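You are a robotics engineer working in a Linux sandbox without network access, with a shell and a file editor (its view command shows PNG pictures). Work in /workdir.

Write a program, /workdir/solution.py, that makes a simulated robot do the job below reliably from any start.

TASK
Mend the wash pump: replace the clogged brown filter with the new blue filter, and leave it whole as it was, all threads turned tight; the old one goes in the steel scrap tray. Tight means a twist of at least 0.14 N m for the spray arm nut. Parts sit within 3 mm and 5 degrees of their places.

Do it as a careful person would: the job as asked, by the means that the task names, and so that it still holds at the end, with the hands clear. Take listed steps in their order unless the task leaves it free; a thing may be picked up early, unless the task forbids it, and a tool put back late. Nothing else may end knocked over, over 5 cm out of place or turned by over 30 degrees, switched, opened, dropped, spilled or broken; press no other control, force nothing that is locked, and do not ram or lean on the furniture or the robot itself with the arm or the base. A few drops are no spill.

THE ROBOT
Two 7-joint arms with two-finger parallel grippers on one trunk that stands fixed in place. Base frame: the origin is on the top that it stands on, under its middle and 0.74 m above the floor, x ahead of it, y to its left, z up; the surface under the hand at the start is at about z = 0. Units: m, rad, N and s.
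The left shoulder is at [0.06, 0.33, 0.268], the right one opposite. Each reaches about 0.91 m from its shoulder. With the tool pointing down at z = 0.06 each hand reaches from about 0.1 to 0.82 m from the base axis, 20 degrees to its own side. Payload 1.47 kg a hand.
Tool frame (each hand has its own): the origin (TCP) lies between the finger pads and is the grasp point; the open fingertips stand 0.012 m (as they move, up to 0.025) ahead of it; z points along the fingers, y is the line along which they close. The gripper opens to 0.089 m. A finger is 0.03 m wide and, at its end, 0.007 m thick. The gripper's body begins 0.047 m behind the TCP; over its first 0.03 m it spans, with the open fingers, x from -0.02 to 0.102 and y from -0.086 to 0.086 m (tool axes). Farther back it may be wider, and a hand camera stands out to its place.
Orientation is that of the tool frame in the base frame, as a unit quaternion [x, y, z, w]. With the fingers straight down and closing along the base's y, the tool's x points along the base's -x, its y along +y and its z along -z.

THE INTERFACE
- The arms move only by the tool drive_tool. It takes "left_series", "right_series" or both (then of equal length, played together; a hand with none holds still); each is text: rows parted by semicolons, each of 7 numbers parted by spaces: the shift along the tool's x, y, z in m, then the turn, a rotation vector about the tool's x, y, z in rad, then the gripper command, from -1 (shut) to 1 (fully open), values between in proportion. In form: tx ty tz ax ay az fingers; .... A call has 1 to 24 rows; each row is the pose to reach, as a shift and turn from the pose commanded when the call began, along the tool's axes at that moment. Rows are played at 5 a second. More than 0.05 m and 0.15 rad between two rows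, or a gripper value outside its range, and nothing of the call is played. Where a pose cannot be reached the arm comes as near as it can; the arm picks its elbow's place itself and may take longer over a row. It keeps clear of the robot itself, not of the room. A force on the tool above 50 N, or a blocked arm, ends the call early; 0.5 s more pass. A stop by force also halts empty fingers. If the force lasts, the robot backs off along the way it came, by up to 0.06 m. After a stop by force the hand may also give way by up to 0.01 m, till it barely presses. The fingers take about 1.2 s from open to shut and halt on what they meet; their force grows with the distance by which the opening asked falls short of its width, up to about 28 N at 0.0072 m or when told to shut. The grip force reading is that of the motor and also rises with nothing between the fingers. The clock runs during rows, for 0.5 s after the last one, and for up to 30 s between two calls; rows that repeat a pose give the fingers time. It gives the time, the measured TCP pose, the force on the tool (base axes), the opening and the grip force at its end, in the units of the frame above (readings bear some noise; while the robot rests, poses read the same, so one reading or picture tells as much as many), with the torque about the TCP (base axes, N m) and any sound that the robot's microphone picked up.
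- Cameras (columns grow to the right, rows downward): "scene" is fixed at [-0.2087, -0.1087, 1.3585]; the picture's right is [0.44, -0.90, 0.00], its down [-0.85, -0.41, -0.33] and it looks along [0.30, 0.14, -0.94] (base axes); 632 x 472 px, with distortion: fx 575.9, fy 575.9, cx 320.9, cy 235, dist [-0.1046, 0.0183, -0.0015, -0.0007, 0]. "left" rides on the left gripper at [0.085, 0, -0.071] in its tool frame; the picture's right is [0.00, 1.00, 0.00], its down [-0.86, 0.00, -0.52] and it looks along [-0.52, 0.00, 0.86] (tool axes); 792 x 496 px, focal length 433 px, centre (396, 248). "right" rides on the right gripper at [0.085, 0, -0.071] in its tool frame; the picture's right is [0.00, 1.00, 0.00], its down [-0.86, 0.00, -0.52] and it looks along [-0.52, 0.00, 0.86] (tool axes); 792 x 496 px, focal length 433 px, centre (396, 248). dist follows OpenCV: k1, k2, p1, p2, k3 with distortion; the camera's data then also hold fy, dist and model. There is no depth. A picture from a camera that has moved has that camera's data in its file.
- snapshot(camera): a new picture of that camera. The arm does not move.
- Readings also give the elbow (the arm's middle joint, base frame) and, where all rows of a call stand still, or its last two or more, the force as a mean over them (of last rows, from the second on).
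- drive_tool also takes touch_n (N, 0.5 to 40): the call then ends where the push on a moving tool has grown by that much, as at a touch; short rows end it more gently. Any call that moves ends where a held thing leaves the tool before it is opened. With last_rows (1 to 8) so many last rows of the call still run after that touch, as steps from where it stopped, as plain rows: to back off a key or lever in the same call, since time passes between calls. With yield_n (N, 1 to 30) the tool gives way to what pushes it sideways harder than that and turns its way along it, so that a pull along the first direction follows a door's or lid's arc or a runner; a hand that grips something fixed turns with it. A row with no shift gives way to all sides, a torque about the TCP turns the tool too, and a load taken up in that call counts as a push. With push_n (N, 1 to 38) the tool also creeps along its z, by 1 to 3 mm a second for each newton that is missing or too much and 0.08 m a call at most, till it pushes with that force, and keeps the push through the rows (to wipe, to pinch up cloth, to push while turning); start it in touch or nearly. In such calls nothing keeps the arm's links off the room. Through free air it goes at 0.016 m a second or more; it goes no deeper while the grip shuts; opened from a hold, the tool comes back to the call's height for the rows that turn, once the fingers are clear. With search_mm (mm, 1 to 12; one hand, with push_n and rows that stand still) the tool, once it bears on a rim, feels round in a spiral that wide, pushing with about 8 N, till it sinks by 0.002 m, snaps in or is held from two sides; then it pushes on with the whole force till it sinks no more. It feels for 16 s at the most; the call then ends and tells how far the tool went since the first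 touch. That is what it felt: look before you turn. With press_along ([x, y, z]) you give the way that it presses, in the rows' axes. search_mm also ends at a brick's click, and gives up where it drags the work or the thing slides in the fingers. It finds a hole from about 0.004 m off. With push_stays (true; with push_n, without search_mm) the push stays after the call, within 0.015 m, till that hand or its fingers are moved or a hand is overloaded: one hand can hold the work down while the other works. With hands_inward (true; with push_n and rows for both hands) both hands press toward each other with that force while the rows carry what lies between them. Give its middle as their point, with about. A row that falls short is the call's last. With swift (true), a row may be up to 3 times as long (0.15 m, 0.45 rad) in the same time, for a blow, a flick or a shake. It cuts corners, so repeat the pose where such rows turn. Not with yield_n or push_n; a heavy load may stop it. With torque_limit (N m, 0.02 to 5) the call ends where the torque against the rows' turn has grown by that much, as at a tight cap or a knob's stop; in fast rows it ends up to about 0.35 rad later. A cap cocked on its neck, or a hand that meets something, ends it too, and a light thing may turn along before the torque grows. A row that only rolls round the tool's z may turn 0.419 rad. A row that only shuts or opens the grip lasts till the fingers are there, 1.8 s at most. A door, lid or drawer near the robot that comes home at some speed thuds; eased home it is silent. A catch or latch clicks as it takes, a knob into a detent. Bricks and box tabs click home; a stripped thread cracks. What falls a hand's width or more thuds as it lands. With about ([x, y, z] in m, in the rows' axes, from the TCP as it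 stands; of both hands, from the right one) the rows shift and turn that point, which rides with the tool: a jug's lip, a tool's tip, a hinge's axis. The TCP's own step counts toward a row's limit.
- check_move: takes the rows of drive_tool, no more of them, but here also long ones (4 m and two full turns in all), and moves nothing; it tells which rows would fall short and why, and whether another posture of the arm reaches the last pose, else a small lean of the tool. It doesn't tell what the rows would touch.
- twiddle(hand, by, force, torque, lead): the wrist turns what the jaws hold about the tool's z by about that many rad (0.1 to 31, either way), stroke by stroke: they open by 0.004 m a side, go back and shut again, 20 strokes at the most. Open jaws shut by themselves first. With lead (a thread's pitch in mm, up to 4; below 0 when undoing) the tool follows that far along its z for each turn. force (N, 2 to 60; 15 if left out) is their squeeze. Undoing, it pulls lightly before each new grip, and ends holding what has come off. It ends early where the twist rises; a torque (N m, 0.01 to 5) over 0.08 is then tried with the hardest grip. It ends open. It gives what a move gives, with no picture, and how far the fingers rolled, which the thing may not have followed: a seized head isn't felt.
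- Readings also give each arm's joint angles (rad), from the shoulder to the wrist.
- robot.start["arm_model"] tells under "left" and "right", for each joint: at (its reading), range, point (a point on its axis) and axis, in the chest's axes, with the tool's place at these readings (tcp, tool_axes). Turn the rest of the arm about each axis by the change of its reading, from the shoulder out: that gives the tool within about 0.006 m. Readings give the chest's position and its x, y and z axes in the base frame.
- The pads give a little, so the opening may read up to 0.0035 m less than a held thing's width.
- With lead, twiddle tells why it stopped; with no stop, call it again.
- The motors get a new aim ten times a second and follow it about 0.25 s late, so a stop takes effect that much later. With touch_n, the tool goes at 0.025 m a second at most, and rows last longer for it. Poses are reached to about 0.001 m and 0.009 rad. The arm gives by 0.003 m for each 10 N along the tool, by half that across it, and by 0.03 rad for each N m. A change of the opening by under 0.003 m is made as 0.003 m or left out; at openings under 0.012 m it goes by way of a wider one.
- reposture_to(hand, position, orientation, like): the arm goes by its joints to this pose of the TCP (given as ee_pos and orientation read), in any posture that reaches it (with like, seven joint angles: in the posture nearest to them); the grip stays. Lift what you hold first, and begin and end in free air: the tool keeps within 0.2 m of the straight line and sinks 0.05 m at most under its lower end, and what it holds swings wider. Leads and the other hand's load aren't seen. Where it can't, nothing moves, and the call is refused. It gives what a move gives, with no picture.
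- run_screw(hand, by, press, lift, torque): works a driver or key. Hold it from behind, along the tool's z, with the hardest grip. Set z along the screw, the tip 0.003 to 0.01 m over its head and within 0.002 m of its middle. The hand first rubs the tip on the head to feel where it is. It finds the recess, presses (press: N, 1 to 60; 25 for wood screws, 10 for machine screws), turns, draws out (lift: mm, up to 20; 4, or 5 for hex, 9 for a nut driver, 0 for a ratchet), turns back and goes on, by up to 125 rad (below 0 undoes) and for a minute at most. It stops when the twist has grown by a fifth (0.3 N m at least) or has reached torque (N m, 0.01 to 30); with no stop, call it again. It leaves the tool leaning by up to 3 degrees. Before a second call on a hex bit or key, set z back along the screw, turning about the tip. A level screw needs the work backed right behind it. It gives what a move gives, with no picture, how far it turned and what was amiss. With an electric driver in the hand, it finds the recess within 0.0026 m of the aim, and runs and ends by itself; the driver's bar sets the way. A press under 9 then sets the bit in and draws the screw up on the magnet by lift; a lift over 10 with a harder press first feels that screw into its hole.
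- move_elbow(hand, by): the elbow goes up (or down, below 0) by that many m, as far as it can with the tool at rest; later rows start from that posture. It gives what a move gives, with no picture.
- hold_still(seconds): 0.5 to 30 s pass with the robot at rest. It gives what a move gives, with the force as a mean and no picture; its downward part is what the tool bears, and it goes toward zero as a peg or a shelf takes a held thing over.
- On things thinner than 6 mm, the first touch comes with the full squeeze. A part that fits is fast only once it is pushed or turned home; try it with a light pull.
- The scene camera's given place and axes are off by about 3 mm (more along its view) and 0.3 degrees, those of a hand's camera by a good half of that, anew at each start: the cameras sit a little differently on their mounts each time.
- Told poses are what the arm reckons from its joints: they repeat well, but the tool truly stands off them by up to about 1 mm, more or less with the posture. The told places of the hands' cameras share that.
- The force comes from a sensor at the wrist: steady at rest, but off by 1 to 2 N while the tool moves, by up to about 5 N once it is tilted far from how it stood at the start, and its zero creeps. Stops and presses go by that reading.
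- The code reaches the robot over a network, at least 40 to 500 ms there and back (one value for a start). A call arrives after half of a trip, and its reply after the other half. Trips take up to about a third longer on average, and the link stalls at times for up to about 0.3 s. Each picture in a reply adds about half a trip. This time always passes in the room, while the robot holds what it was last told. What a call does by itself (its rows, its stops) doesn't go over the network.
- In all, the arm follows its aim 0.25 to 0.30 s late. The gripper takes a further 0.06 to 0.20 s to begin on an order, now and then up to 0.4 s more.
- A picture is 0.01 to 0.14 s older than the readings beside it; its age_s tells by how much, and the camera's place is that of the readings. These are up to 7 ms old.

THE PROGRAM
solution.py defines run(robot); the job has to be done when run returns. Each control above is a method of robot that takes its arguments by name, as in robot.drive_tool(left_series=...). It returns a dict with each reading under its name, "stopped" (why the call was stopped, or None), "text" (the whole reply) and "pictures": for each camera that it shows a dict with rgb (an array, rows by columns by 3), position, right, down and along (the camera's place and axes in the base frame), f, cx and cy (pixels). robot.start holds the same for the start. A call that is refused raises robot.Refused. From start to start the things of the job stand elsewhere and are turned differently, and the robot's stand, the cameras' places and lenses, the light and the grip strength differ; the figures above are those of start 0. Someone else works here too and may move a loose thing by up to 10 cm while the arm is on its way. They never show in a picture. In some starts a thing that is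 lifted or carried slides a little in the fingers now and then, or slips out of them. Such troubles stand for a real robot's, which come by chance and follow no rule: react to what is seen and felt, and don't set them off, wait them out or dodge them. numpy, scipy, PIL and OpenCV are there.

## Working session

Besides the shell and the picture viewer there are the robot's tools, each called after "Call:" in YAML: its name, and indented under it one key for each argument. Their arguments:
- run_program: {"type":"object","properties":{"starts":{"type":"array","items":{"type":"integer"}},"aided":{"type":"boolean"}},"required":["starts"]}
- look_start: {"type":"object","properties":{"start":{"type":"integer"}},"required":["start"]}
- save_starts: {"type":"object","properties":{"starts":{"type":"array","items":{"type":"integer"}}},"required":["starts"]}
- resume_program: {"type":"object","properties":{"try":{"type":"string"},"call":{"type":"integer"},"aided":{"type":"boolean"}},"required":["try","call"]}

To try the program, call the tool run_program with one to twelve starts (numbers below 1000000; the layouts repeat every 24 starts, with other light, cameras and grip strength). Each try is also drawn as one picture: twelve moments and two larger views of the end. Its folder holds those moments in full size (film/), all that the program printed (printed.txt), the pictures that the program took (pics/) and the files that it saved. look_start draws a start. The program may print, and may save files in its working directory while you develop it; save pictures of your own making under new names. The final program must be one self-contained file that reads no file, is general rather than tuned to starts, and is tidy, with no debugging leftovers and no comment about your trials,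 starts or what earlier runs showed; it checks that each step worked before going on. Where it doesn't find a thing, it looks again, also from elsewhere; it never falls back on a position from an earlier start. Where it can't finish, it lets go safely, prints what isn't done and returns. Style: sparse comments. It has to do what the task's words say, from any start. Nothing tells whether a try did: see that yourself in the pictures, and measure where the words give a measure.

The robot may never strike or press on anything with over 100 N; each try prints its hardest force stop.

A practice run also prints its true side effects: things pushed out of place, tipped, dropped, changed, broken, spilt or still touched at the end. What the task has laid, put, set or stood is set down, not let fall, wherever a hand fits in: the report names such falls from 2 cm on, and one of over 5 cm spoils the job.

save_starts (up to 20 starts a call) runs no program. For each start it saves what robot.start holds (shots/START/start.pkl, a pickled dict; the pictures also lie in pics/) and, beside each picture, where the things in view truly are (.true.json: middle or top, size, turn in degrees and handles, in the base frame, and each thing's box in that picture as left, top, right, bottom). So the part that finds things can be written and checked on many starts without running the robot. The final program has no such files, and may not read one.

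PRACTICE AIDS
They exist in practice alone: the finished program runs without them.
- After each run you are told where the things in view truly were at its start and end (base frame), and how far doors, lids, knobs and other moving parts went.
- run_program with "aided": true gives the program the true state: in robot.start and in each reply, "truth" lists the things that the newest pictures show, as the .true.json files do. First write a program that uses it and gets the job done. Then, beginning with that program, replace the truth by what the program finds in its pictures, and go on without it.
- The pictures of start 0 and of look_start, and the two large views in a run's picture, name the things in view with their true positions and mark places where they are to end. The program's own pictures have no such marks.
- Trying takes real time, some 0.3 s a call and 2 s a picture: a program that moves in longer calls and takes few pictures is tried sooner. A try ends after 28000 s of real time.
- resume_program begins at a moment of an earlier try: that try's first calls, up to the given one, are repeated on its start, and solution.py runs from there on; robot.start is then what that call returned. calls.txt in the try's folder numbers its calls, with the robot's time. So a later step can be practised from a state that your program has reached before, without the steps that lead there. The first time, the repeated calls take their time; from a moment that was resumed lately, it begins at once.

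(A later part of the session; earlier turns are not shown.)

```bash
cd /workdir/dev; ls -la . keep; cat build.sh; wc -l m?_*.py; cat m1_base.py m2_hand.py
```

```text
.:
total 1612
drwxr-xr-x 3 agent agent    4096 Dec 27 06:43 .
drwxr-xr-x 7 agent agent    4096 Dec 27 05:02 ..
-rw-r--r-- 1 agent agent   12443 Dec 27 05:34 aided.py
-rw-r--r-- 1 agent agent    2534 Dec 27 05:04 base0.py
-rw-r--r-- 1 agent agent     398 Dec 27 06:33 build.sh
-rw-r--r-- 1 agent agent 1433224 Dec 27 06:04 cal.pkl
-rw-r--r-- 1 agent agent    1069 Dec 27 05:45 data.py
-rw-r--r-- 1 agent agent    2503 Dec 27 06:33 drop1.py
-rw-r--r-- 1 agent agent     423 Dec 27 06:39 drops.py
-rw-r--r-- 1 agent agent     969 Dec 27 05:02 e1.py
-rw-r--r-- 1 agent agent     721 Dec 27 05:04 e2.py
-rw-r--r-- 1 agent agent     712 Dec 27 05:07 e3.py
-rw-r--r-- 1 agent agent    1792 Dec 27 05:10 e4.py
-rw-r--r-- 1 agent agent    1844 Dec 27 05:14 e5.py
-rw-r--r-- 1 agent agent    1053 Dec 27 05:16 e6.py
-rw-r--r-- 1 agent agent     955 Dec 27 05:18 e7.py
-rw-r--r-- 1 agent agent     880 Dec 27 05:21 e8.py
drwxr-xr-x 2 agent agent    4096 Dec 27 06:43 keep
-rw-r--r-- 1 agent agent    1919 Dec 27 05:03 kin.py
-rw-r--r-- 1 agent agent    3533 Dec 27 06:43 m1_base.py
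-rw-r--r-- 1 agent agent    4911 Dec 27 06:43 m2_hand.py
-rw-r--r-- 1 agent agent    7389 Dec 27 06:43 m3_plan.py
-rw-r--r-- 1 agent agent   13615 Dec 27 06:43 m4_see.py
-rw-r--r-- 1 agent agent    6250 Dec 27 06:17 m5_scene.py
-rw-r--r-- 1 agent agent   20877 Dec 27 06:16 m6_job.py
-rw-r--r-- 1 agent agent     604 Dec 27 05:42 mont.py
-rw-r--r-- 1 agent agent    1808 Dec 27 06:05 mounts.pkl
-rw-r--r-- 1 agent agent    4159 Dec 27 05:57 spy.py
-rw-r--r-- 1 agent agent     111 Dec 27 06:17 sub.py
-rw-r--r-- 1 agent agent    1268 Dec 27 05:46 t0.py
-rw-r--r-- 1 agent agent     742 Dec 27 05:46 t1.py
-rw-r--r-- 1 agent agent    3486 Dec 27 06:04 t2.py
-rw-r--r-- 1 agent agent    2118 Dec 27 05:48 t3.py
-rw-r--r-- 1 agent agent     904 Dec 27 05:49 t4.py
-rw-r--r-- 1 agent agent    1951 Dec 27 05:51 t5.py
-rw-r--r-- 1 agent agent     743 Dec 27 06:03 t6.py
-rw-r--r-- 1 agent agent     821 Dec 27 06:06 t7.py
-rw-r--r-- 1 agent agent    1809 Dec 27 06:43 t8.py
-rw-r--r-- 1 agent agent    1628 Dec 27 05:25 vis.py

keep:
total 132
drwxr-xr-x 2 agent agent  4096 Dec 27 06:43 .
drwxr-xr-x 3 agent agent  4096 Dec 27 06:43 ..
-rw-r--r-- 1 agent agent  3121 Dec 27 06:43 m1_base.py
-rw-r--r-- 1 agent agent  4640 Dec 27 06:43 m2_hand.py
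-rw-r--r-- 1 agent agent  6307 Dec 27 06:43 m3_plan.py
-rw-r--r-- 1 agent agent 13996 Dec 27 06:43 m4_see.py
-rw-r--r-- 1 agent agent  6250 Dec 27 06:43 m5_scene.py
-rw-r--r-- 1 agent agent 20877 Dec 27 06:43 m6_job.py
-rw-r--r-- 1 agent agent 55193 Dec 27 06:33 v1_final.py
cd /workdir/dev
python - "$@" <<'Q'
import sys
parts=[open(f).read().strip('\n') for f in ('m1_base.py','m2_hand.py','m3_plan.py','m4_see.py','m5_scene.py','m6_job.py')]
s='\n\n\n'.join(parts)+'\n'
if sys.argv[1]=='dev': s+=open('spy.py').read()
for extra in sys.argv[2:]: s+=open(extra).read()
open('/workdir/solution.py','w').write(s)
compile(s,'solution.py','exec')
Q
wc -l /workdir/solution.py
  118 m1_base.py
  114 m2_hand.py
  149 m3_plan.py
  257 m4_see.py
  118 m5_scene.py
  457 m6_job.py
 1213 total
"""Replaces the wash pump's filter: nut off, spray arm off, filters swapped, all put back and tightened."""
from contextlib import suppress
from dataclasses import dataclass

import cv2
import numpy as np
from scipy.spatial.transform import Rotation

UP = np.array([0.0, 0.0, 1.0])
FULL_OPENING = 0.0887

NUT, ARM, OLD, NEW = "nut", "spray arm", "brown filter", "blue filter"
PUMP, TRAY, LEAFLET = "pump", "tray", "leaflet"
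# On its side a part has another outline and is gripped differently, so it goes by another name.
NUT_ON_SIDE, ARM_ON_SIDE = "toppled nut", "toppled spray arm"
OTHER_LIE = {NUT: NUT_ON_SIDE, NUT_ON_SIDE: NUT, ARM: ARM_ON_SIDE, ARM_ON_SIDE: ARM}
ROUND, BARS = (NUT, OLD, NEW), (ARM, ARM_ON_SIDE)


@dataclass(frozen=True)
class Part:
    width: float        # across the hub that is gripped
    height: float
    radius: float       # greatest reach from the axis
    grip: float         # height of the grasp point over the underside
    seat: float = 0.0   # height of the underside on the pump


PARTS = {
    NUT: Part(0.038, 0.020, 0.019, 0.026, 0.100),
    ARM: Part(0.042, 0.022, 0.120, 0.026, 0.076),
    OLD: Part(0.040, 0.030, 0.065, 0.033, 0.046),
    NEW: Part(0.040, 0.030, 0.065, 0.033, 0.046),
    NUT_ON_SIDE: Part(0.038, 0.038, 0.021, 0.031),
    ARM_ON_SIDE: Part(0.022, 0.042, 0.120, 0.041),
}
DECK, STUD_TOP, PITCH = 0.050, 0.113, 0.00175
TRAY_HALF, TRAY_RIM, TRAY_FLOOR = 0.095, 0.022, 0.004
LEAFLET_HALF, LEAFLET_FOOT, LEAFLET_RIDGE, LEAFLET_TOP = 0.21, 0.0965, 0.045, 0.265


class Trouble(Exception):
    """A step didn't work out."""


def wrap(angle):
    return (angle + np.pi) % (2 * np.pi) - np.pi


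def turn(vector):
    return Rotation.from_rotvec(vector).as_matrix()


def rotvec(matrix):
    return Rotation.from_matrix(matrix).as_rotvec()


def unit(vector):
    return vector / np.linalg.norm(vector)


def swing(a, b):
    """The shortest rotation that takes the unit vector a to b."""
    axis = np.cross(a, b)
    sine = np.linalg.norm(axis)
    if sine < 1e-9:
        return np.eye(3) if a @ b > 0 else turn([np.pi, 0, 0])
    return turn(axis / sine * np.arctan2(sine, a @ b))


def ring(radius, z, count, start=0.0, end=2 * np.pi):
    a = start + (np.arange(count) + 0.5) * (end - start) / count
    return np.c_[radius * np.cos(a), radius * np.sin(a), np.full(count, z)]


@dataclass(frozen=True)
class Pose:
    """A frame. A thing's origin is the middle of its underside, its x lies along its length."""
    p: np.ndarray
    R: np.ndarray

    @staticmethod
    def flat(x, y, z=0.0, yaw=0.0):
        return Pose(np.array([x, y, z], float), turn(yaw * UP))

    @staticmethod
    def tool(p, heading, lean=0.0):
        """Fingers down, camera towards heading; lean tips the fingers away from the camera's side."""
        return Pose(np.array(p, float), turn(heading * UP) @ np.diag([1.0, -1.0, -1.0]) @ turn([0, -lean, 0]))

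    def __matmul__(self, other):
        return Pose(self.p + self.R @ other.p, self.R @ other.R)

    def inverse(self):
        return Pose(-self.R.T @ self.p, self.R.T)

    def apply(self, points):
        return points @ self.R.T + self.p

    def shifted(self, by):
        return Pose(self.p + by, self.R)

    def at_height(self, z):
        return self.shifted((z - self.p[2]) * UP)

    @property
    def yaw(self):
        return np.arctan2(self.R[1, 0], self.R[0, 0])

    @property
    def tilt(self):
        return np.arccos(np.clip(self.R[2, 2], -1, 1))


def apart(a, b):
    return np.linalg.norm(a.p[:2] - b.p[:2])


class Hand:
    """One arm, moved by poses in the base frame. The arms share their latest reading."""

    def __init__(self, robot, side, reading):
        self.robot, self.side, self.reading = robot, side, reading
        self.shoulder = np.add(robot.start["arm_model"][side]["point"][0], robot.start["chest position"])
        self.opening = FULL_OPENING

    def read(self, name):
        return np.array(self.reading[f"{self.side}_{name}"], float)

    @property
    def pose(self):
        return Pose(self.read("ee_pos"), Rotation.from_quat(self.read("orientation")).as_matrix())

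    @property
    def width(self):
        return float(self.read("gripper_width"))

    def polar(self, pose):
        """Radius, azimuth, heading off the radius (about the last joint's angle) and the tool's lean."""
        d = pose.p[:2] - self.shoulder[:2]
        azimuth = np.arctan2(d[1], d[0])
        heading = np.arctan2(-pose.R[1, 1], -pose.R[0, 1]) - np.pi / 2
        lean = rotvec(Pose.tool(pose.p, heading).R.T @ pose.R)
        return np.hypot(*d), azimuth, wrap(heading - azimuth), lean

    def reaches(self, pose, roll_limit=2.3):
        flange = pose.p - 0.247 * pose.R[:, 2] - self.shoulder
        along = flange @ pose.R[:, 2]
        across = np.sqrt(max(flange @ flange - along ** 2, 0.0))
        _, azimuth, roll, _ = self.polar(pose)
        return 0.141 < np.hypot(along, across - 0.076) < 0.61 and abs(roll) <= roll_limit and abs(azimuth) < 2.4

    def series(self, rows):
        fingers = 2 * self.opening / FULL_OPENING - 1
        text = ";".join(" ".join(f"{v:.5f}" for v in (*row, fingers)) for row in rows)
        return {f"{self.side}_series": text}

    def rows_to(self, poses):
        back, rows, last = self.pose.inverse(), [], np.zeros(3)
        for pose in poses:
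            relative = back @ pose
            spin = rotvec(relative.R)
            last = spin - 2 * np.pi * unit(spin) if np.linalg.norm(spin - last) > np.pi else spin
            rows.append(np.r_[relative.p, last])
        return rows

    def play(self, rows, **options):
        self.reading.update(self.robot.drive_tool(**self.series(rows), **options))
        return self.reading["stopped"]

    def follow(self, waypoints, step=0.03, **options):
        """Goes through the waypoints; returns why it was stopped, or None."""
        todo = list(waypoints)
        while todo:
            poses, last = [], self.pose
            while todo and len(poses) < 24:
                shift, spin = todo[0].p - last.p, rotvec(last.R.T @ todo[0].R)
                count = max(1, np.ceil(max(np.linalg.norm(shift) / step, np.linalg.norm(spin) / 0.13)))
                last = Pose(last.p + shift / count, last.R @ turn(spin / count))
                poses.append(last)
                if count == 1:
                    todo.pop(0)
            if self.play(self.rows_to(poses), **options):
                return self.reading["stopped"]
        return None

    def error(self, goal):
        return np.linalg.norm(self.pose.p - goal.p), np.linalg.norm(rotvec(self.pose.R.T @ goal.R))

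    def settle(self, goal, within=0.0006):
        for _ in range(3):
            shift, spin = self.error(goal)
            if shift < within and spin < 12 * within:
                return
            if shift > 0.02 or spin > 0.1:
                break
            self.follow([goal])
        if self.error(goal)[0] > max(0.003, within):
            raise Trouble(f"the {self.side} hand fell short of its pose")

    def can_follow(self, waypoints):
        picks = np.unique(np.linspace(0, len(waypoints) - 1, 12).round().astype(int))
        reply = self.robot.check_move(**self.series(self.rows_to([waypoints[i] for i in picks])))
        return "fall short" not in reply["text"]

    def feel_to(self, goal, force, step=0.005):
        """Moves slowly to the goal; True if it met something first."""
        return bool(self.follow([goal], step, touch_n=force))

    def roll(self, angle, feed=0.0, step=0.4, **options):
        count = int(np.ceil(abs(angle) / step))
        return self.play([np.array([0, 0, feed, 0, 0, angle]) * k / count for k in range(1, count + 1)], **options)

    def set_opening(self, opening):
        self.opening = min(opening, FULL_OPENING)
        self.play([np.zeros(6)])

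    def feel_for_hole(self):
        self.play([np.zeros(6)], push_n=6, search_mm=4, press_along=list(-self.pose.R[2]))

    def raise_elbow(self):
        self.reading.update(self.robot.move_elbow(hand=self.side, by=0.2))

    def reposture(self, pose, like):
        orientation = Rotation.from_matrix(pose.R).as_quat()
        self.reading.update(self.robot.reposture_to(hand=self.side, position=list(pose.p),
                                                    orientation=list(orientation), like=like))

    def rest(self, seconds=0.5):
        self.reading.update(self.robot.hold_still(seconds=seconds))
```

```bash
cd /workdir/dev; cat m3_plan.py m4_see.py
```

```text
def cylinder(radius, z0, z1):
    return np.vstack([ring(radius, z0, 16), ring(radius, z1, 16)])


def box(xs, ys, zs):
    return np.array([(x, y, z) for x in xs for y in ys for z in zs], float)


FILTER_SOLIDS = [cylinder(0.065, 0, 0.005), cylinder(0.020, 0, 0.030)]
SOLIDS = {
    NUT: [cylinder(0.019, 0, 0.020)],
    ARM: [cylinder(0.021, 0, 0.022), box((-0.12, 0.12), (-0.012, 0.012), (0.005, 0.016))],
    OLD: FILTER_SOLIDS,
    NEW: FILTER_SOLIDS,
    NUT_ON_SIDE: [box((-0.01, 0.01), (-0.019, 0.019), (0, 0.038))],
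    ARM_ON_SIDE: [box((-0.021, 0.021), (-0.011, 0.011), (0, 0.042)), box((-0.12, 0.12), (-0.006, 0.006), (0.008, 0.034))],
    PUMP: [box((-0.097, 0.097), (-0.08, 0.08), (0, 0.045)), cylinder(0.007, 0, STUD_TOP)],
    TRAY: [],
    LEAFLET: [np.array([(x, y, z) for x in (-LEAFLET_HALF, LEAFLET_HALF)
                        for y, z in ((-LEAFLET_FOOT, 0), (LEAFLET_RIDGE, LEAFLET_TOP), (LEAFLET_FOOT, 0))])],
}


def finger_solids(opening):
    half = opening / 2
    reach = 0.024 - 0.012 * (opening / FULL_OPENING) ** 2
    return [np.vstack([box((-0.015, 0.015), (side * half, side * (half + 0.007)), [reach]),
                       box((-0.016, 0.016), (side * half, side * (half + 0.016)), [-0.045])]) for side in (-1, 1)]


def gripper_outline(opening):
    """Points on the gripper's lower and outer faces, in the tool frame."""
    half = opening / 2
    profile = [(half + 0.007, 0.023), (half, 0.023), (half + 0.013, 0.0), (half + 0.022, -0.02),
               (half + 0.042, -0.047), (half + 0.042, -0.08)]
    fingers = [(x, side * y, z) for y, z in profile for side in (-1, 1) for x in (-0.016, 0.016)]
    camera = [(x, y, z) for x, z in ((0.03, -0.047), (0.065, -0.047), (0.102, -0.047), (0.112, -0.085))
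              for y in (-0.022, 0.022)]
    return np.vstack([fingers, camera, ring(0.05, -0.08, 8), ring(0.07, -0.2, 8)])


def part_outline(name):
    if name in BARS:
        return np.array([(x, y, 0.0) for x in np.linspace(-0.12, 0.12, 11) for y in (-0.012, 0.012)])
    radius = PARTS[name].radius
    return np.vstack([ring(radius, 0, 16 if radius > 0.03 else 6), ring(radius / 2, 0, 7), np.zeros((1, 3))])


class Terrain:
    """The things on the table and the robot's own feet, as heights that the hand has to stay above."""
    WALL = 9.0

    def __init__(self, things, shoulders, skip=()):
        self.things = {name: pose for name, pose in things.items() if name not in skip}
        self.shoulders = shoulders

    def height(self, points, margin):
        x, y = points[..., 0], points[..., 1]
        top = np.zeros(x.shape)

        def raise_to(inside, z):
            np.maximum(top, np.where(inside, z, 0.0), out=top)

        for shoulder in self.shoulders:
            radius = np.hypot(x - shoulder[0], y - shoulder[1])
            raise_to(radius < 0.064 + margin, 0.03)
            raise_to(radius < 0.048 + margin, self.WALL)
        raise_to((x < 0.08 + margin) & (abs(y) < 0.045 + margin), 0.16)
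        raise_to((x < 0.035 + margin) & (abs(y) < 0.035 + margin), self.WALL)
        for name, pose in self.things.items():
            cos, sin = np.cos(pose.yaw), np.sin(pose.yaw)
            u = (x - pose.p[0]) * cos + (y - pose.p[1]) * sin
            v = (y - pose.p[1]) * cos - (x - pose.p[0]) * sin
            radius = np.hypot(u, v) - margin
            if name == PUMP:
                raise_to((abs(u) < 0.098 + margin) & (abs(v) < 0.082 + margin), DECK)
                raise_to((u < 0.146 + margin) & (u > -0.128 - margin) & (abs(v) < 0.04 + margin), DECK)
                raise_to(radius < 0.012, STUD_TOP)
            elif name == TRAY:
                extent = np.maximum(abs(u), abs(v))
                raise_to(extent < TRAY_HALF, TRAY_FLOOR)
                raise_to(abs(extent - TRAY_HALF + 0.004) < 0.004 + margin, TRAY_RIM)
            elif name == LEAFLET:
                slack = margin + 0.01
                front = (v + LEAFLET_FOOT + slack) / (LEAFLET_FOOT + LEAFLET_RIDGE)
                back = (LEAFLET_FOOT + slack - v) / (LEAFLET_FOOT - LEAFLET_RIDGE)
                slope = np.minimum(np.minimum(front, back), 1.0)
                raise_to((abs(u) < LEAFLET_HALF + slack) & (slope > 0), LEAFLET_TOP * slope + 0.01)
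            else:
                for solid in SOLIDS[name]:
                    long, wide = solid[:, :2].max(axis=0) + margin
                    inside = (abs(u) < long) & (abs(v) < wide) & (radius < np.hypot(*solid[0, :2]))
                    raise_to(inside, pose.apply(solid)[:, 2].max())
        return top

    def headroom(self, points, margin):
        """By how much the lowest of the points clears what is under it."""
        return (points[..., 2] - self.height(points, margin)).min(axis=-1)


def arch(along, floor):
    """The lowest line without dips that stays on or above floor."""
    hull = []
    for point in zip(along, floor):
        while len(hull) > 1 and ((hull[-1][0] - hull[-2][0]) * (point[1] - hull[-2][1])
                                 >= (hull[-1][1] - hull[-2][1]) * (point[0] - hull[-2][0])):
            hull.pop()
        hull.append(point)
    return np.interp(along, *np.transpose(hull))


def plan_routes(hand, start, goal, outline, terrain, margin=0.012, clearance=0.015):
    """Paths round the hand's shoulder that clear the terrain, the lowest and shortest first."""
    (r0, a0, roll0, lean0), (r1, a1, roll1, lean1) = hand.polar(start), hand.polar(goal)
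    length = np.hypot(r1 - r0, (a1 - a0) * (r0 + r1) / 2) + 0.1 * abs(a1 + roll1 - a0 - roll0)
    along = np.linspace(0, 1, int(length / 0.012) + 3)
    routes = []
    for bow in (0.0, -0.03, 0.03, -0.06, 0.07) if length > 0.1 else (0.0,):
        for early in (1.0, 0.5, 2.0) if abs(roll1 - roll0) > 0.5 else (1.0,):
            poses = []
            for t in along:
                radius, azimuth = r0 + (r1 - r0) * t + bow * np.sin(np.pi * t), a0 + (a1 - a0) * t
                s = t ** early if early >= 1 else 1 - (1 - t) ** (1 / early)
                p = hand.shoulder * [1, 1, 0] + radius * np.array([np.cos(azimuth), np.sin(azimuth), 0])
                pose = Pose.tool(p, azimuth + roll0 + (roll1 - roll0) * s)
                poses.append(Pose(p, pose.R @ turn(lean0 + (lean1 - lean0) * t)))
            floor = clearance - terrain.headroom(np.array([pose.apply(outline) for pose in poses]), margin)
            if floor[1:-1].max() > 0.42:
                continue
            floor[0], floor[-1] = max(start.p[2], floor[1]), max(goal.p[2], floor[-2])
            heights = arch(along, floor)
            while heights.max() < 0.42 and not all(hand.reaches(pose.at_height(z), np.pi)
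                                                   for pose, z in zip(poses[1:-1], heights[1:-1])):
                heights = heights + 0.02
            if heights.max() < 0.43:
                path = [pose.at_height(z) for pose, z in zip(poses, heights)]
                routes.append((heights.max() + heights.mean() + 0.2 * abs(bow) + 0.002 * (early != 1), path))
    return [thin_out(path) + [goal] for _, path in sorted(routes, key=lambda route: route[0])]


def thin_out(path):
    kept = [path[0]]
    for pose, following in zip(path[1:], path[2:]):
        if (np.linalg.norm(following.p - kept[-1].p) > 0.029
                or np.linalg.norm(rotvec(kept[-1].R.T @ following.R)) > 0.125):
            kept.append(pose)
    return kept + [path[-1]]


BRIGHT = np.array([1, 1, 1]) / 3
BLUE = np.array([-0.6, 0, 0.6])
NOT_GREEN = np.array([1.0, -2.0, 1.0])
WHITE, DARK = 0.6 * NOT_GREEN + BRIGHT, 0.6 * NOT_GREEN - BRIGHT


@dataclass(frozen=True)
class Edge:
    """A line on a thing, across which a mix of the log colours rises from outside to inside."""
    points: np.ndarray
    normals: np.ndarray
    colour: np.ndarray
    drop: float = 0.0   # on the side that faces the camera, the outline lies this much lower

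    def seen_from(self, eye):
        facing = np.einsum("ij,ij->i", eye - self.points, self.normals) > 0
        return self.points - np.outer(facing, self.drop * UP)


def circle(radius, z, count, colour, drop=0.0, centres=((0, 0),), arcs=((0, 2 * np.pi),)):
    normals = np.vstack([ring(1, 0, count, *arc) for arc in arcs])
    points = np.vstack([radius * normals + [x, y, z] for x, y in centres])
    return Edge(points, np.tile(normals, (len(centres), 1)), colour, drop)


def lines(segments, count, colour, drop=0.0):
    """Straight edges, each with the inside on its left as seen from above."""
    t = (np.arange(count)[:, None] + 0.5) / count
    ends = np.array(segments, float)
    normals = [unit(np.cross(b - a, UP)) for a, b in ends]
    return Edge(np.vstack([a + t * (b - a) for a, b in ends]), np.repeat(normals, count, axis=0), colour, drop)


def both_ways(*segments):
    return [*segments, *(np.multiply(segment, [-1, -1, 1]) for segment in segments)]


def rectangle(x, y, z, corner):
    return both_ways([(x, corner - y, z), (x, y - corner, z)], [(x - corner, y, z), (corner - x, y, z)])


def leaflet_edges():
    w, foot, ridge, top = LEAFLET_HALF, -LEAFLET_FOOT, LEAFLET_RIDGE, LEAFLET_TOP
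    edges = [lines([[(-w, foot, 0), (w, foot, 0)]], 60, NOT_GREEN)]
    for z in (0.02, 0.06, 0.10):
        y = foot + (ridge - foot) * z / top
        step = 0.02 * np.array([0, (ridge - foot) / top, 1])
        sides = [[[w, y, z] - step, [w, y, z] + step], [[-w, y, z] + step, [-w, y, z] - step]]
        edges.append(lines(sides, 10, NOT_GREEN + 0.5 * BRIGHT))
    return edges


SCREWS = [(x, y) for x in (-0.086, 0.086) for y in (-0.068, 0.068)]
EDGES = {
    NUT: [circle(0.0183, 0.0175, 32, DARK, 0.0175)],
    ARM: [lines(both_ways([(0.022, -0.0129, 0.014), (0.113, -0.0099, 0.014)],
                          [(0.113, 0.0099, 0.014), (0.022, 0.0129, 0.014)]), 10, WHITE),
          circle(0.0212, 0.0207, 8, WHITE, arcs=((1.0, 2.14), (-2.14, -1.0))),
          circle(0.0117, 0.021, 24, -BRIGHT)],
    OLD: [circle(0.0659, 0.005, 56, -1.5 * BLUE, 0.004), circle(0.0604, 0.0045, 24, BLUE - 0.5 * BRIGHT)],
    NEW: [circle(0.0656, 0.0047, 48, 0.15 * BRIGHT + BLUE, 0.005), circle(0.0604, 0.0037, 32, -BLUE),
          circle(0.0198, 0.029, 24, BLUE, 0.0265)],
    NUT_ON_SIDE: [lines(both_ways([(-0.008, -0.0185, 0.021), (0.008, -0.0185, 0.021)]), 7, DARK, 0.004),
                  lines(both_ways([(0.01, -0.011, 0.036), (0.01, 0.011, 0.036)]), 9, DARK, 0.034)],
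    ARM_ON_SIDE: [lines(both_ways([(0.024, -0.0055, 0.033), (0.11, -0.0055, 0.03)],
                                  [(0.11, 0.0055, 0.03), (0.024, 0.0055, 0.033)]), 10, WHITE, 0.021),
                  lines(both_ways([(-0.008, -0.011, 0.041), (0.008, -0.011, 0.041)]), 5, WHITE, 0.04),
                  lines(both_ways([(0.12, -0.003, 0.025), (0.12, 0.003, 0.025)]), 4, WHITE, 0.008)],
    PUMP: [lines(rectangle(0.0988, 0.0813, 0.047, 0.012), 10, NOT_GREEN - 0.4 * BRIGHT),
           circle(0.0038, 0.051, 10, BRIGHT, centres=SCREWS), circle(0.069, 0.0503, 32, -BRIGHT)],
    TRAY: [lines(rectangle(TRAY_HALF, TRAY_HALF, TRAY_RIM, 0.012), 16, NOT_GREEN)],
    LEAFLET: leaflet_edges(),
}


def nudged(pose, step):
    return Pose(pose.p + step[:3], turn(step[3:]) @ pose.R)


class View:
    """A picture of a hand's camera. The solids (convex point sets) are what rides with that hand."""

    def __init__(self, picture, solids=(), mount=np.zeros(6)):
        self.image = np.log(cv2.GaussianBlur(picture["rgb"].astype(np.float32), (0, 0), 0.8) + 25)
        axes = Rotation.from_matrix(np.column_stack([picture[k] for k in ("right", "down", "along")]))
        self.told = Pose(np.array(picture["position"], float), axes.as_matrix())
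        self.f, self.centre = picture["f"], np.array([picture["cx"], picture["cy"]])
        self.solids = list(solids)
        self.set_mount(mount)

    def set_mount(self, mount):
        self.camera = self.told @ Pose(mount[:3], turn(mount[3:]))

    def project(self, points):
        q = (points - self.camera.p) @ self.camera.R
        return self.f * q[..., :2] / np.maximum(q[..., 2:], 0.005) + self.centre

    def clear(self, solids, z):
        """The pixels in which none of the solids hides what lies at height z."""
        mask = np.zeros(self.image.shape[:2], np.float32)
        mask[4:-4, 4:-4] = 1
        for points in (*solids, *self.solids):
            if points[:, 2].max() > z + 0.002:
                above = np.c_[points[:, :2], np.maximum(points[:, 2], z)]
                cv2.fillConvexPoly(mask, cv2.convexHull(self.project(above).astype(np.int32)), 0)
        return cv2.erode(mask, np.ones((5, 5), np.uint8))

    @staticmethod
    def sample(image, pixels, border=cv2.BORDER_CONSTANT):
        return cv2.remap(image, pixels.astype(np.float32), None, cv2.INTER_LINEAR, borderMode=border)

    def colours(self, points, solids):
        """The log colours at level points, and which of the points are in sight."""
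        pixels = self.project(points).reshape(len(points), -1, 2)
        return self.sample(self.image, pixels), self.sample(self.clear(solids, points[..., 2].max()), pixels) > 0.99

    def slopes(self, edge, z, grid, cell, solids):
        """Squashed colour gradients on a level grid, and where that grid is seen."""
        distance = max(self.camera.p[2] - z, 0.05)
        feature = cv2.GaussianBlur(self.image @ edge.colour.astype(np.float32), (0, 0), 0.35 * cell * self.f / distance)
        field, seen = np.zeros(grid.shape[:2] + (2,), np.float32), np.zeros(grid.shape[:2], np.float32)
        for level, side in ((z, 1), (z - edge.drop, -1)) if edge.drop else ((z, 0),):
            pixels = self.project(grid + level * UP)
            clear = self.sample(self.clear(solids, level), pixels) > 0.99
            slope = np.dstack(np.gradient(self.sample(feature, pixels, cv2.BORDER_REPLICATE)))
            valid = clear & (side * np.einsum("ijk,ijk->ij", slope, (self.camera.p - grid)[..., :2]) >= 0)
            field += slope * (valid / (np.linalg.norm(slope, axis=2) + 0.06))[..., None]
            seen = np.maximum(seen, clear)
        return field, seen

    def match(self, edges, pose, solids, reach):
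        """For the visible edge points: their place on the thing, the pixel found, the normal and the strength."""
        found, eye = [], pose.inverse().apply(self.camera.p)
        for edge in edges:
            local = edge.seen_from(eye)
            points = pose.apply(local)
            pixels = self.project(points)
            tangent = self.project(pose.apply(local + 1e-4 * np.cross(UP, edge.normals))) - pixels
            tangent /= np.linalg.norm(tangent, axis=1, keepdims=True) + 1e-12
            normal = np.c_[-tangent[:, 1], tangent[:, 0]]
            span = int(np.clip(reach * self.f / np.linalg.norm(eye), 2, 30)) + 1
            steps = np.arange(-span - 1, span + 2)
            line = pixels[:, None] + steps[:, None] * normal[:, None]
            profile = sum(self.sample(self.image, line + k * tangent[:, None]) for k in (-1.5, 0, 1.5)) @ edge.colour / 3
            rise = profile[:, :-2] - profile[:, 2:]
            peak = (rise[:, 1:-1] >= rise[:, :-2]) & (rise[:, 1:-1] > rise[:, 2:])
            worth = np.tanh(rise[:, 1:-1] / 0.3) * peak * (1 - 0.5 * (steps[2:-2] / span) ** 2)
            best = worth.argmax(axis=1) + 1
            a, b, c = (rise[np.arange(len(best)), best + k] for k in (-1, 0, 1))
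            offset = steps[best + 1] + np.clip(0.5 * (a - c) / np.minimum(a - 2 * b + c, -1e-9), -0.5, 0.5)
            strength = np.clip((b - 0.03) / 0.09, 0, 1) * (worth.max(axis=1) > 0)
            seen = self.sample(self.clear(solids, points[:, 2].max()), pixels[:, None])[:, 0] > 0.99
            found.append(np.c_[local, pixels + offset[:, None] * normal, normal, strength][seen])
        return np.vstack(found)

    def misfit(self, found, pose):
        return np.einsum("ij,ij->i", self.project(pose.apply(found[:, :3])) - found[:, 3:5], found[:, 5:7])


def solve(misfit, weights, x, spread, scale):
    """Robust least squares for x, which is expected within spread of zero. Gives x and its uncertainty."""
    for _ in range(5):
        r = misfit(x)
        jacobian = np.column_stack([(misfit(x + 1e-6 * e) - r) / 1e-6 for e in np.eye(len(x))])
        weighted = jacobian.T * (weights / (1 + (r / scale) ** 2) ** 2)
        normal = weighted @ jacobian + np.diag(spread ** -2.0)
        x = x - np.linalg.solve(normal, weighted @ r + x / spread ** 2)
    return x, np.sqrt(np.diag(np.linalg.inv(normal)))


@dataclass(frozen=True)
class Sighting:
    name: str
    pose: Pose
    support: float   # the share of the visible outline that shows an edge where it should
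    seen: float      # visible outline, in whole outlines
    doubt: float     # uncertainty of the place, m

    @property
    def merit(self):
        return self.support * min(self.seen, 1.5)


def freedom(name, level=0.02, rise=1e-5, tilt=1e-5):
    return np.array([level, level, rise, tilt, tilt, 1e-5 if name in ROUND else 0.2])


def fit(name, pose, views, solids, reach=0.005, slack=0.0008, **limits):
    """Moves a thing's outline from pose onto the edges in the views."""
    edges, step, spread = EDGES[name], np.zeros(6), freedom(name, **limits)
    pixel = np.mean([np.linalg.norm(view.camera.p - pose.p) / view.f for view in views])
    for width in (reach, reach, reach / 2 + slack, 3 * slack, 2 * slack):
        found = [view.match(edges, nudged(pose, step), solids, width) for view in views]
        weights = np.concatenate([f[:, 7] for f in found])

        def misfit(x):
            moved = nudged(pose, x)
            return np.concatenate([view.misfit(f, moved) for view, f in zip(views, found)])

        step, doubt = solve(misfit, weights, step, spread, max(width / pixel, 1.5) if width > 2 * slack else max(slack / pixel, 1.5))
    support = weights @ (abs(misfit(step)) < 1.4 * max(slack / pixel, 1.5)) / (len(weights) + 4)
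    seen = len(weights) / sum(len(edge.points) for edge in edges)
    return Sighting(name, nudged(pose, step), support, seen, np.hypot(*doubt[:2]))


def calibrate(things, names, views, solids_without):
    """How the hand's camera truly sits on its mount, from views of the same things with the wrist turned."""
    spread = np.r_[[0.002] * 3, [0.004] * 3, np.ravel([freedom(name) for name in names])]
    x = np.zeros(len(spread))

    def posed(x):
        for view in views:
            view.set_mount(x[:6])
        return {name: nudged(things[name], step) for name, step in zip(names, x[6:].reshape(-1, 6))}

    def misfit(x):
        poses = posed(x)
        return np.concatenate([view.misfit(f, poses[name]) for name, view, f in found])

    for reach, scale in ((0.006, 12), (0.003, 4), (0.0015, 1.5)):
        found = [(name, view, view.match(EDGES[name], pose, solids_without(name), reach))
                 for name, pose in posed(x).items() for view in views]
        x, _ = solve(misfit, np.concatenate([f[:, 7] for *_, f in found]) / 16, x, spread, scale)
    return x[:6]


SEARCH = {NUT: (0.002, 1), ARM: (0.003, 45), OLD: (0.002, 1), NEW: (0.002, 1), NUT_ON_SIDE: (0.002, 12),
          ARM_ON_SIDE: (0.003, 45), PUMP: (0.003, 45), TRAY: (0.004, 30), LEAFLET: (0.008, 90)}


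def candidates(name, z, views, solids, low, high, count=8):
    """The likeliest level poses of a thing with its underside at z, between two corners."""
    cell, headings = SEARCH[name]
    half = int(max(np.linalg.norm(edge.points[:, :2], axis=1).max() for edge in EDGES[name]) / cell) + 2
    xs, ys = (np.arange(a - half * cell, b + half * cell, cell) for a, b in zip(low, high))
    grid = np.dstack([*np.meshgrid(xs, ys, indexing="ij"), np.zeros((len(xs), len(ys)))])
    maps = []
    for edge in EDGES[name]:
        fields, seens = zip(*(view.slopes(edge, z + edge.points[:, 2].mean(), grid, cell, solids) for view in views))
        share = 1 / np.maximum(sum(seens), 1)
        maps.append((*np.moveaxis(sum(fields) * share[..., None], 2, 0), sum(seens) * share))
    best, best_yaw = -1.0, 0.0
    whole = sum(len(edge.points) for edge in EDGES[name])
    for yaw in np.arange(headings) / headings * {LEAFLET: 2, TRAY: 0.5}.get(name, 1) * np.pi:
        spin, sums = turn(yaw * UP), np.zeros((3, len(xs) - 2 * half, len(ys) - 2 * half), np.float32)
        for edge, layers in zip(EDGES[name], maps):
            cells = np.rint(edge.points @ spin.T / cell).astype(int) + half
            for (i, j, _), (nx, ny, _) in zip(cells, edge.normals @ spin.T):
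                window = np.s_[i:i + sums.shape[1], j:j + sums.shape[2]]
                for total, layer, factor in zip(sums, layers, (-nx, -ny, 1)):
                    total += np.float32(factor) * layer[window]
        score = (sums[0] + sums[1]) / (sums[2] + 0.5 * whole)
        best_yaw = np.where(score > best, yaw, best_yaw)
        best = np.maximum(best, score)
    peaks = np.argwhere(best >= cv2.dilate(best, np.ones((7, 7), np.uint8)))
    peaks = peaks[np.argsort(-best[tuple(peaks.T)])[:count]]
    return [Pose.flat(xs[i + half], ys[j + half], z, best_yaw[i, j]) for i, j in peaks]
```

```bash
cd /workdir/dev; cat m5_scene.py
```

```text
class Scene:
    """Where the things are, as far as the working hand's camera has shown."""
    SUPPORT = {NUT: 0.42, ARM: 0.5, OLD: 0.33, NEW: 0.45, PUMP: 0.42, TRAY: 0.42, LEAFLET: 0.35}
    LOW, HIGH = np.array([-0.1, -0.45]), np.array([0.75, 0.85])
    CELL = 0.01

    def __init__(self, robot, hand, shoulders):
        self.robot, self.hand, self.shoulders = robot, hand, shoulders
        self.things = {}
        self.held, self.in_hand = None, None
        self.mount = np.zeros(6)
        axes = (np.arange(low, high, self.CELL) for low, high in zip(self.LOW, self.HIGH))
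        self.cells = np.stack(np.meshgrid(*axes, [0.0], indexing="ij"), axis=-1)[:, :, 0]
        self.bare = np.zeros(self.cells.shape[:2], bool)

    def terrain(self, *skip):
        return Terrain(self.things, self.shoulders, (self.held, *skip))

    def solids(self, *skip):
        feet = [solid + shoulder * [1, 1, 0] for shoulder in self.shoulders
                for solid in (cylinder(0.05, 0, 0.28), cylinder(0.064, 0, 0.015))]
        mast = box((-0.04, 0.08), (-0.045, 0.045), (0, 0.16))
        return [*feet, mast, *(pose.apply(solid) for name, pose in self.things.items()
                               if name not in (self.held, *skip) for solid in SOLIDS[name])]

    def on_post(self, name):
        pose = self.things.get(name)
        return pose is not None and name in PARTS and apart(pose, self.things[PUMP]) < 0.008

    def in_tray(self, name):
        place = (self.things[TRAY].inverse() @ self.things[name]).p
        return abs(place[:2]).max() < TRAY_HALF - PARTS[name].radius and place[2] < 0.012

    def update(self, name, pose):
        if name in self.things and name in (ARM, PUMP, TRAY):
            period = np.pi / 2 if name == TRAY else np.pi
            pose = pose @ Pose.flat(0, 0, 0, period * np.round(wrap(self.things[name].yaw - pose.yaw) / period))
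        if name == PUMP and PUMP in self.things:
            change = pose @ self.things[PUMP].inverse()
            self.things.update({part: change @ self.things[part] for part in PARTS if self.on_post(part)})
        self.things[name] = pose

    def look(self):
        tool, side = self.hand.pose, self.hand.side
        picture = self.robot.snapshot(camera=side)["pictures"][side]
        view = View(picture, [tool.apply(solid) for solid in finger_solids(self.hand.width)], self.mount)
        if self.held:
            self.measure_grip(view)
            view.solids += [(tool @ self.in_hand).apply(solid) for solid in SOLIDS[self.held]]
        return view

    def measure_grip(self, view):
        """Follows a part that slides or tips in the fingers. Of the dark nut only the height shows."""
        tool = self.hand.pose
        limits = dict(level=1e-5, rise=0.005) if self.held == NUT else dict(level=0.003, rise=0.005, tilt=0.05)
        best = max((fit(self.held, (tool @ self.in_hand).shifted(-slide * UP), [view], [], 0.003, **limits)
                    for slide in (0, 0.005, 0.010, 0.015)), key=lambda sighting: sighting.support)
        if best.support > 0.8 * self.SUPPORT[self.held]:
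            self.in_hand = tool.inverse() @ best.pose

    def believes(self, name, sighting, views):
        if sighting.support < self.SUPPORT[name] or sighting.seen < 0.18 or sighting.doubt > 0.002:
            return False
        if name not in (OLD, NEW):
            return True
        rim = sighting.pose.apply(ring(0.0625, 0.005, 48))
        tints = np.concatenate([colours[seen] @ BLUE for colours, seen in
                                (view.colours(rim, self.solids(OLD, NEW)) for view in views)])
        return np.mean(tints * (1 if name == NEW else -1) > 0.08) > 0.5 if len(tints) else False

    def confirm(self, name, views, keep=True, reach=0.005, **limits):
        """Whether the thing shows about where it is thought to be; if so, its pose is refined."""
        sighting = fit(name, self.things[name], views, self.solids(name), reach, **limits)
        believed = self.believes(name, sighting, views)
        if believed and keep:
            self.update(name, sighting.pose)
        return believed

    def search(self, name, views, near=None):
        """Looks for a thing that stands level on the table or, if it is a part, sits on the post."""
        if self.on_post(name) and not self.confirm(PUMP, views, keep=False):
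            self.search(PUMP, views, near)
        carried = [part for part in PARTS if name == PUMP and self.on_post(part)]
        solids = self.solids(name, *carried)
        low, high = (self.LOW, self.HIGH) if near is None else (near.p[:2] - 0.16, near.p[:2] + 0.16)
        guesses = candidates(name, 0.0, views, solids, low, high)
        if name in PARTS:
            axis = self.things[PUMP].p[:2]
            heights = (PARTS[name].seat, STUD_TOP - 0.003) if name == NUT else (PARTS[name].seat,)
            guesses += [guess for z in heights for guess in candidates(name, z, views, solids, axis, axis + 0.001, 1)]
        return self.accept(name, [fit(name, guess, views, solids, 0.01, 0.0015 if name in PARTS else 0.003)
                                  for guess in guesses], views)

    def accept(self, name, sightings, views):
        others = self.terrain(name, *PARTS)
        believed = [s for s in sightings if s.seen > 0.55 and s.support > 1.3 * self.SUPPORT[name]
                    and self.believes(name, s, views) and others.height(s.pose.p, -0.015) < s.pose.p[2] + 0.03]
        if believed:
            self.update(name, max(believed, key=lambda s: s.merit).pose)
        return bool(believed)

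    def calibrate(self, views):
        self.mount = calibrate(self.things, [PUMP, NUT], views, self.solids)
        for view in views:
            view.set_mount(self.mount)

    def mark_bare(self, views):
        """Notes where the green table top itself has been seen."""
        for view in views:
            colours, seen = view.colours(self.cells, self.solids())
            self.bare |= seen & (colours @ NOT_GREEN < -0.12)

    def bare_share(self, points):
        index = np.rint((points[..., :2] - self.LOW) / self.CELL).astype(int)
        index = np.clip(index, 0, np.array(self.bare.shape) - 1)
        return self.bare[index[..., 0], index[..., 1]].mean(axis=-1)
```

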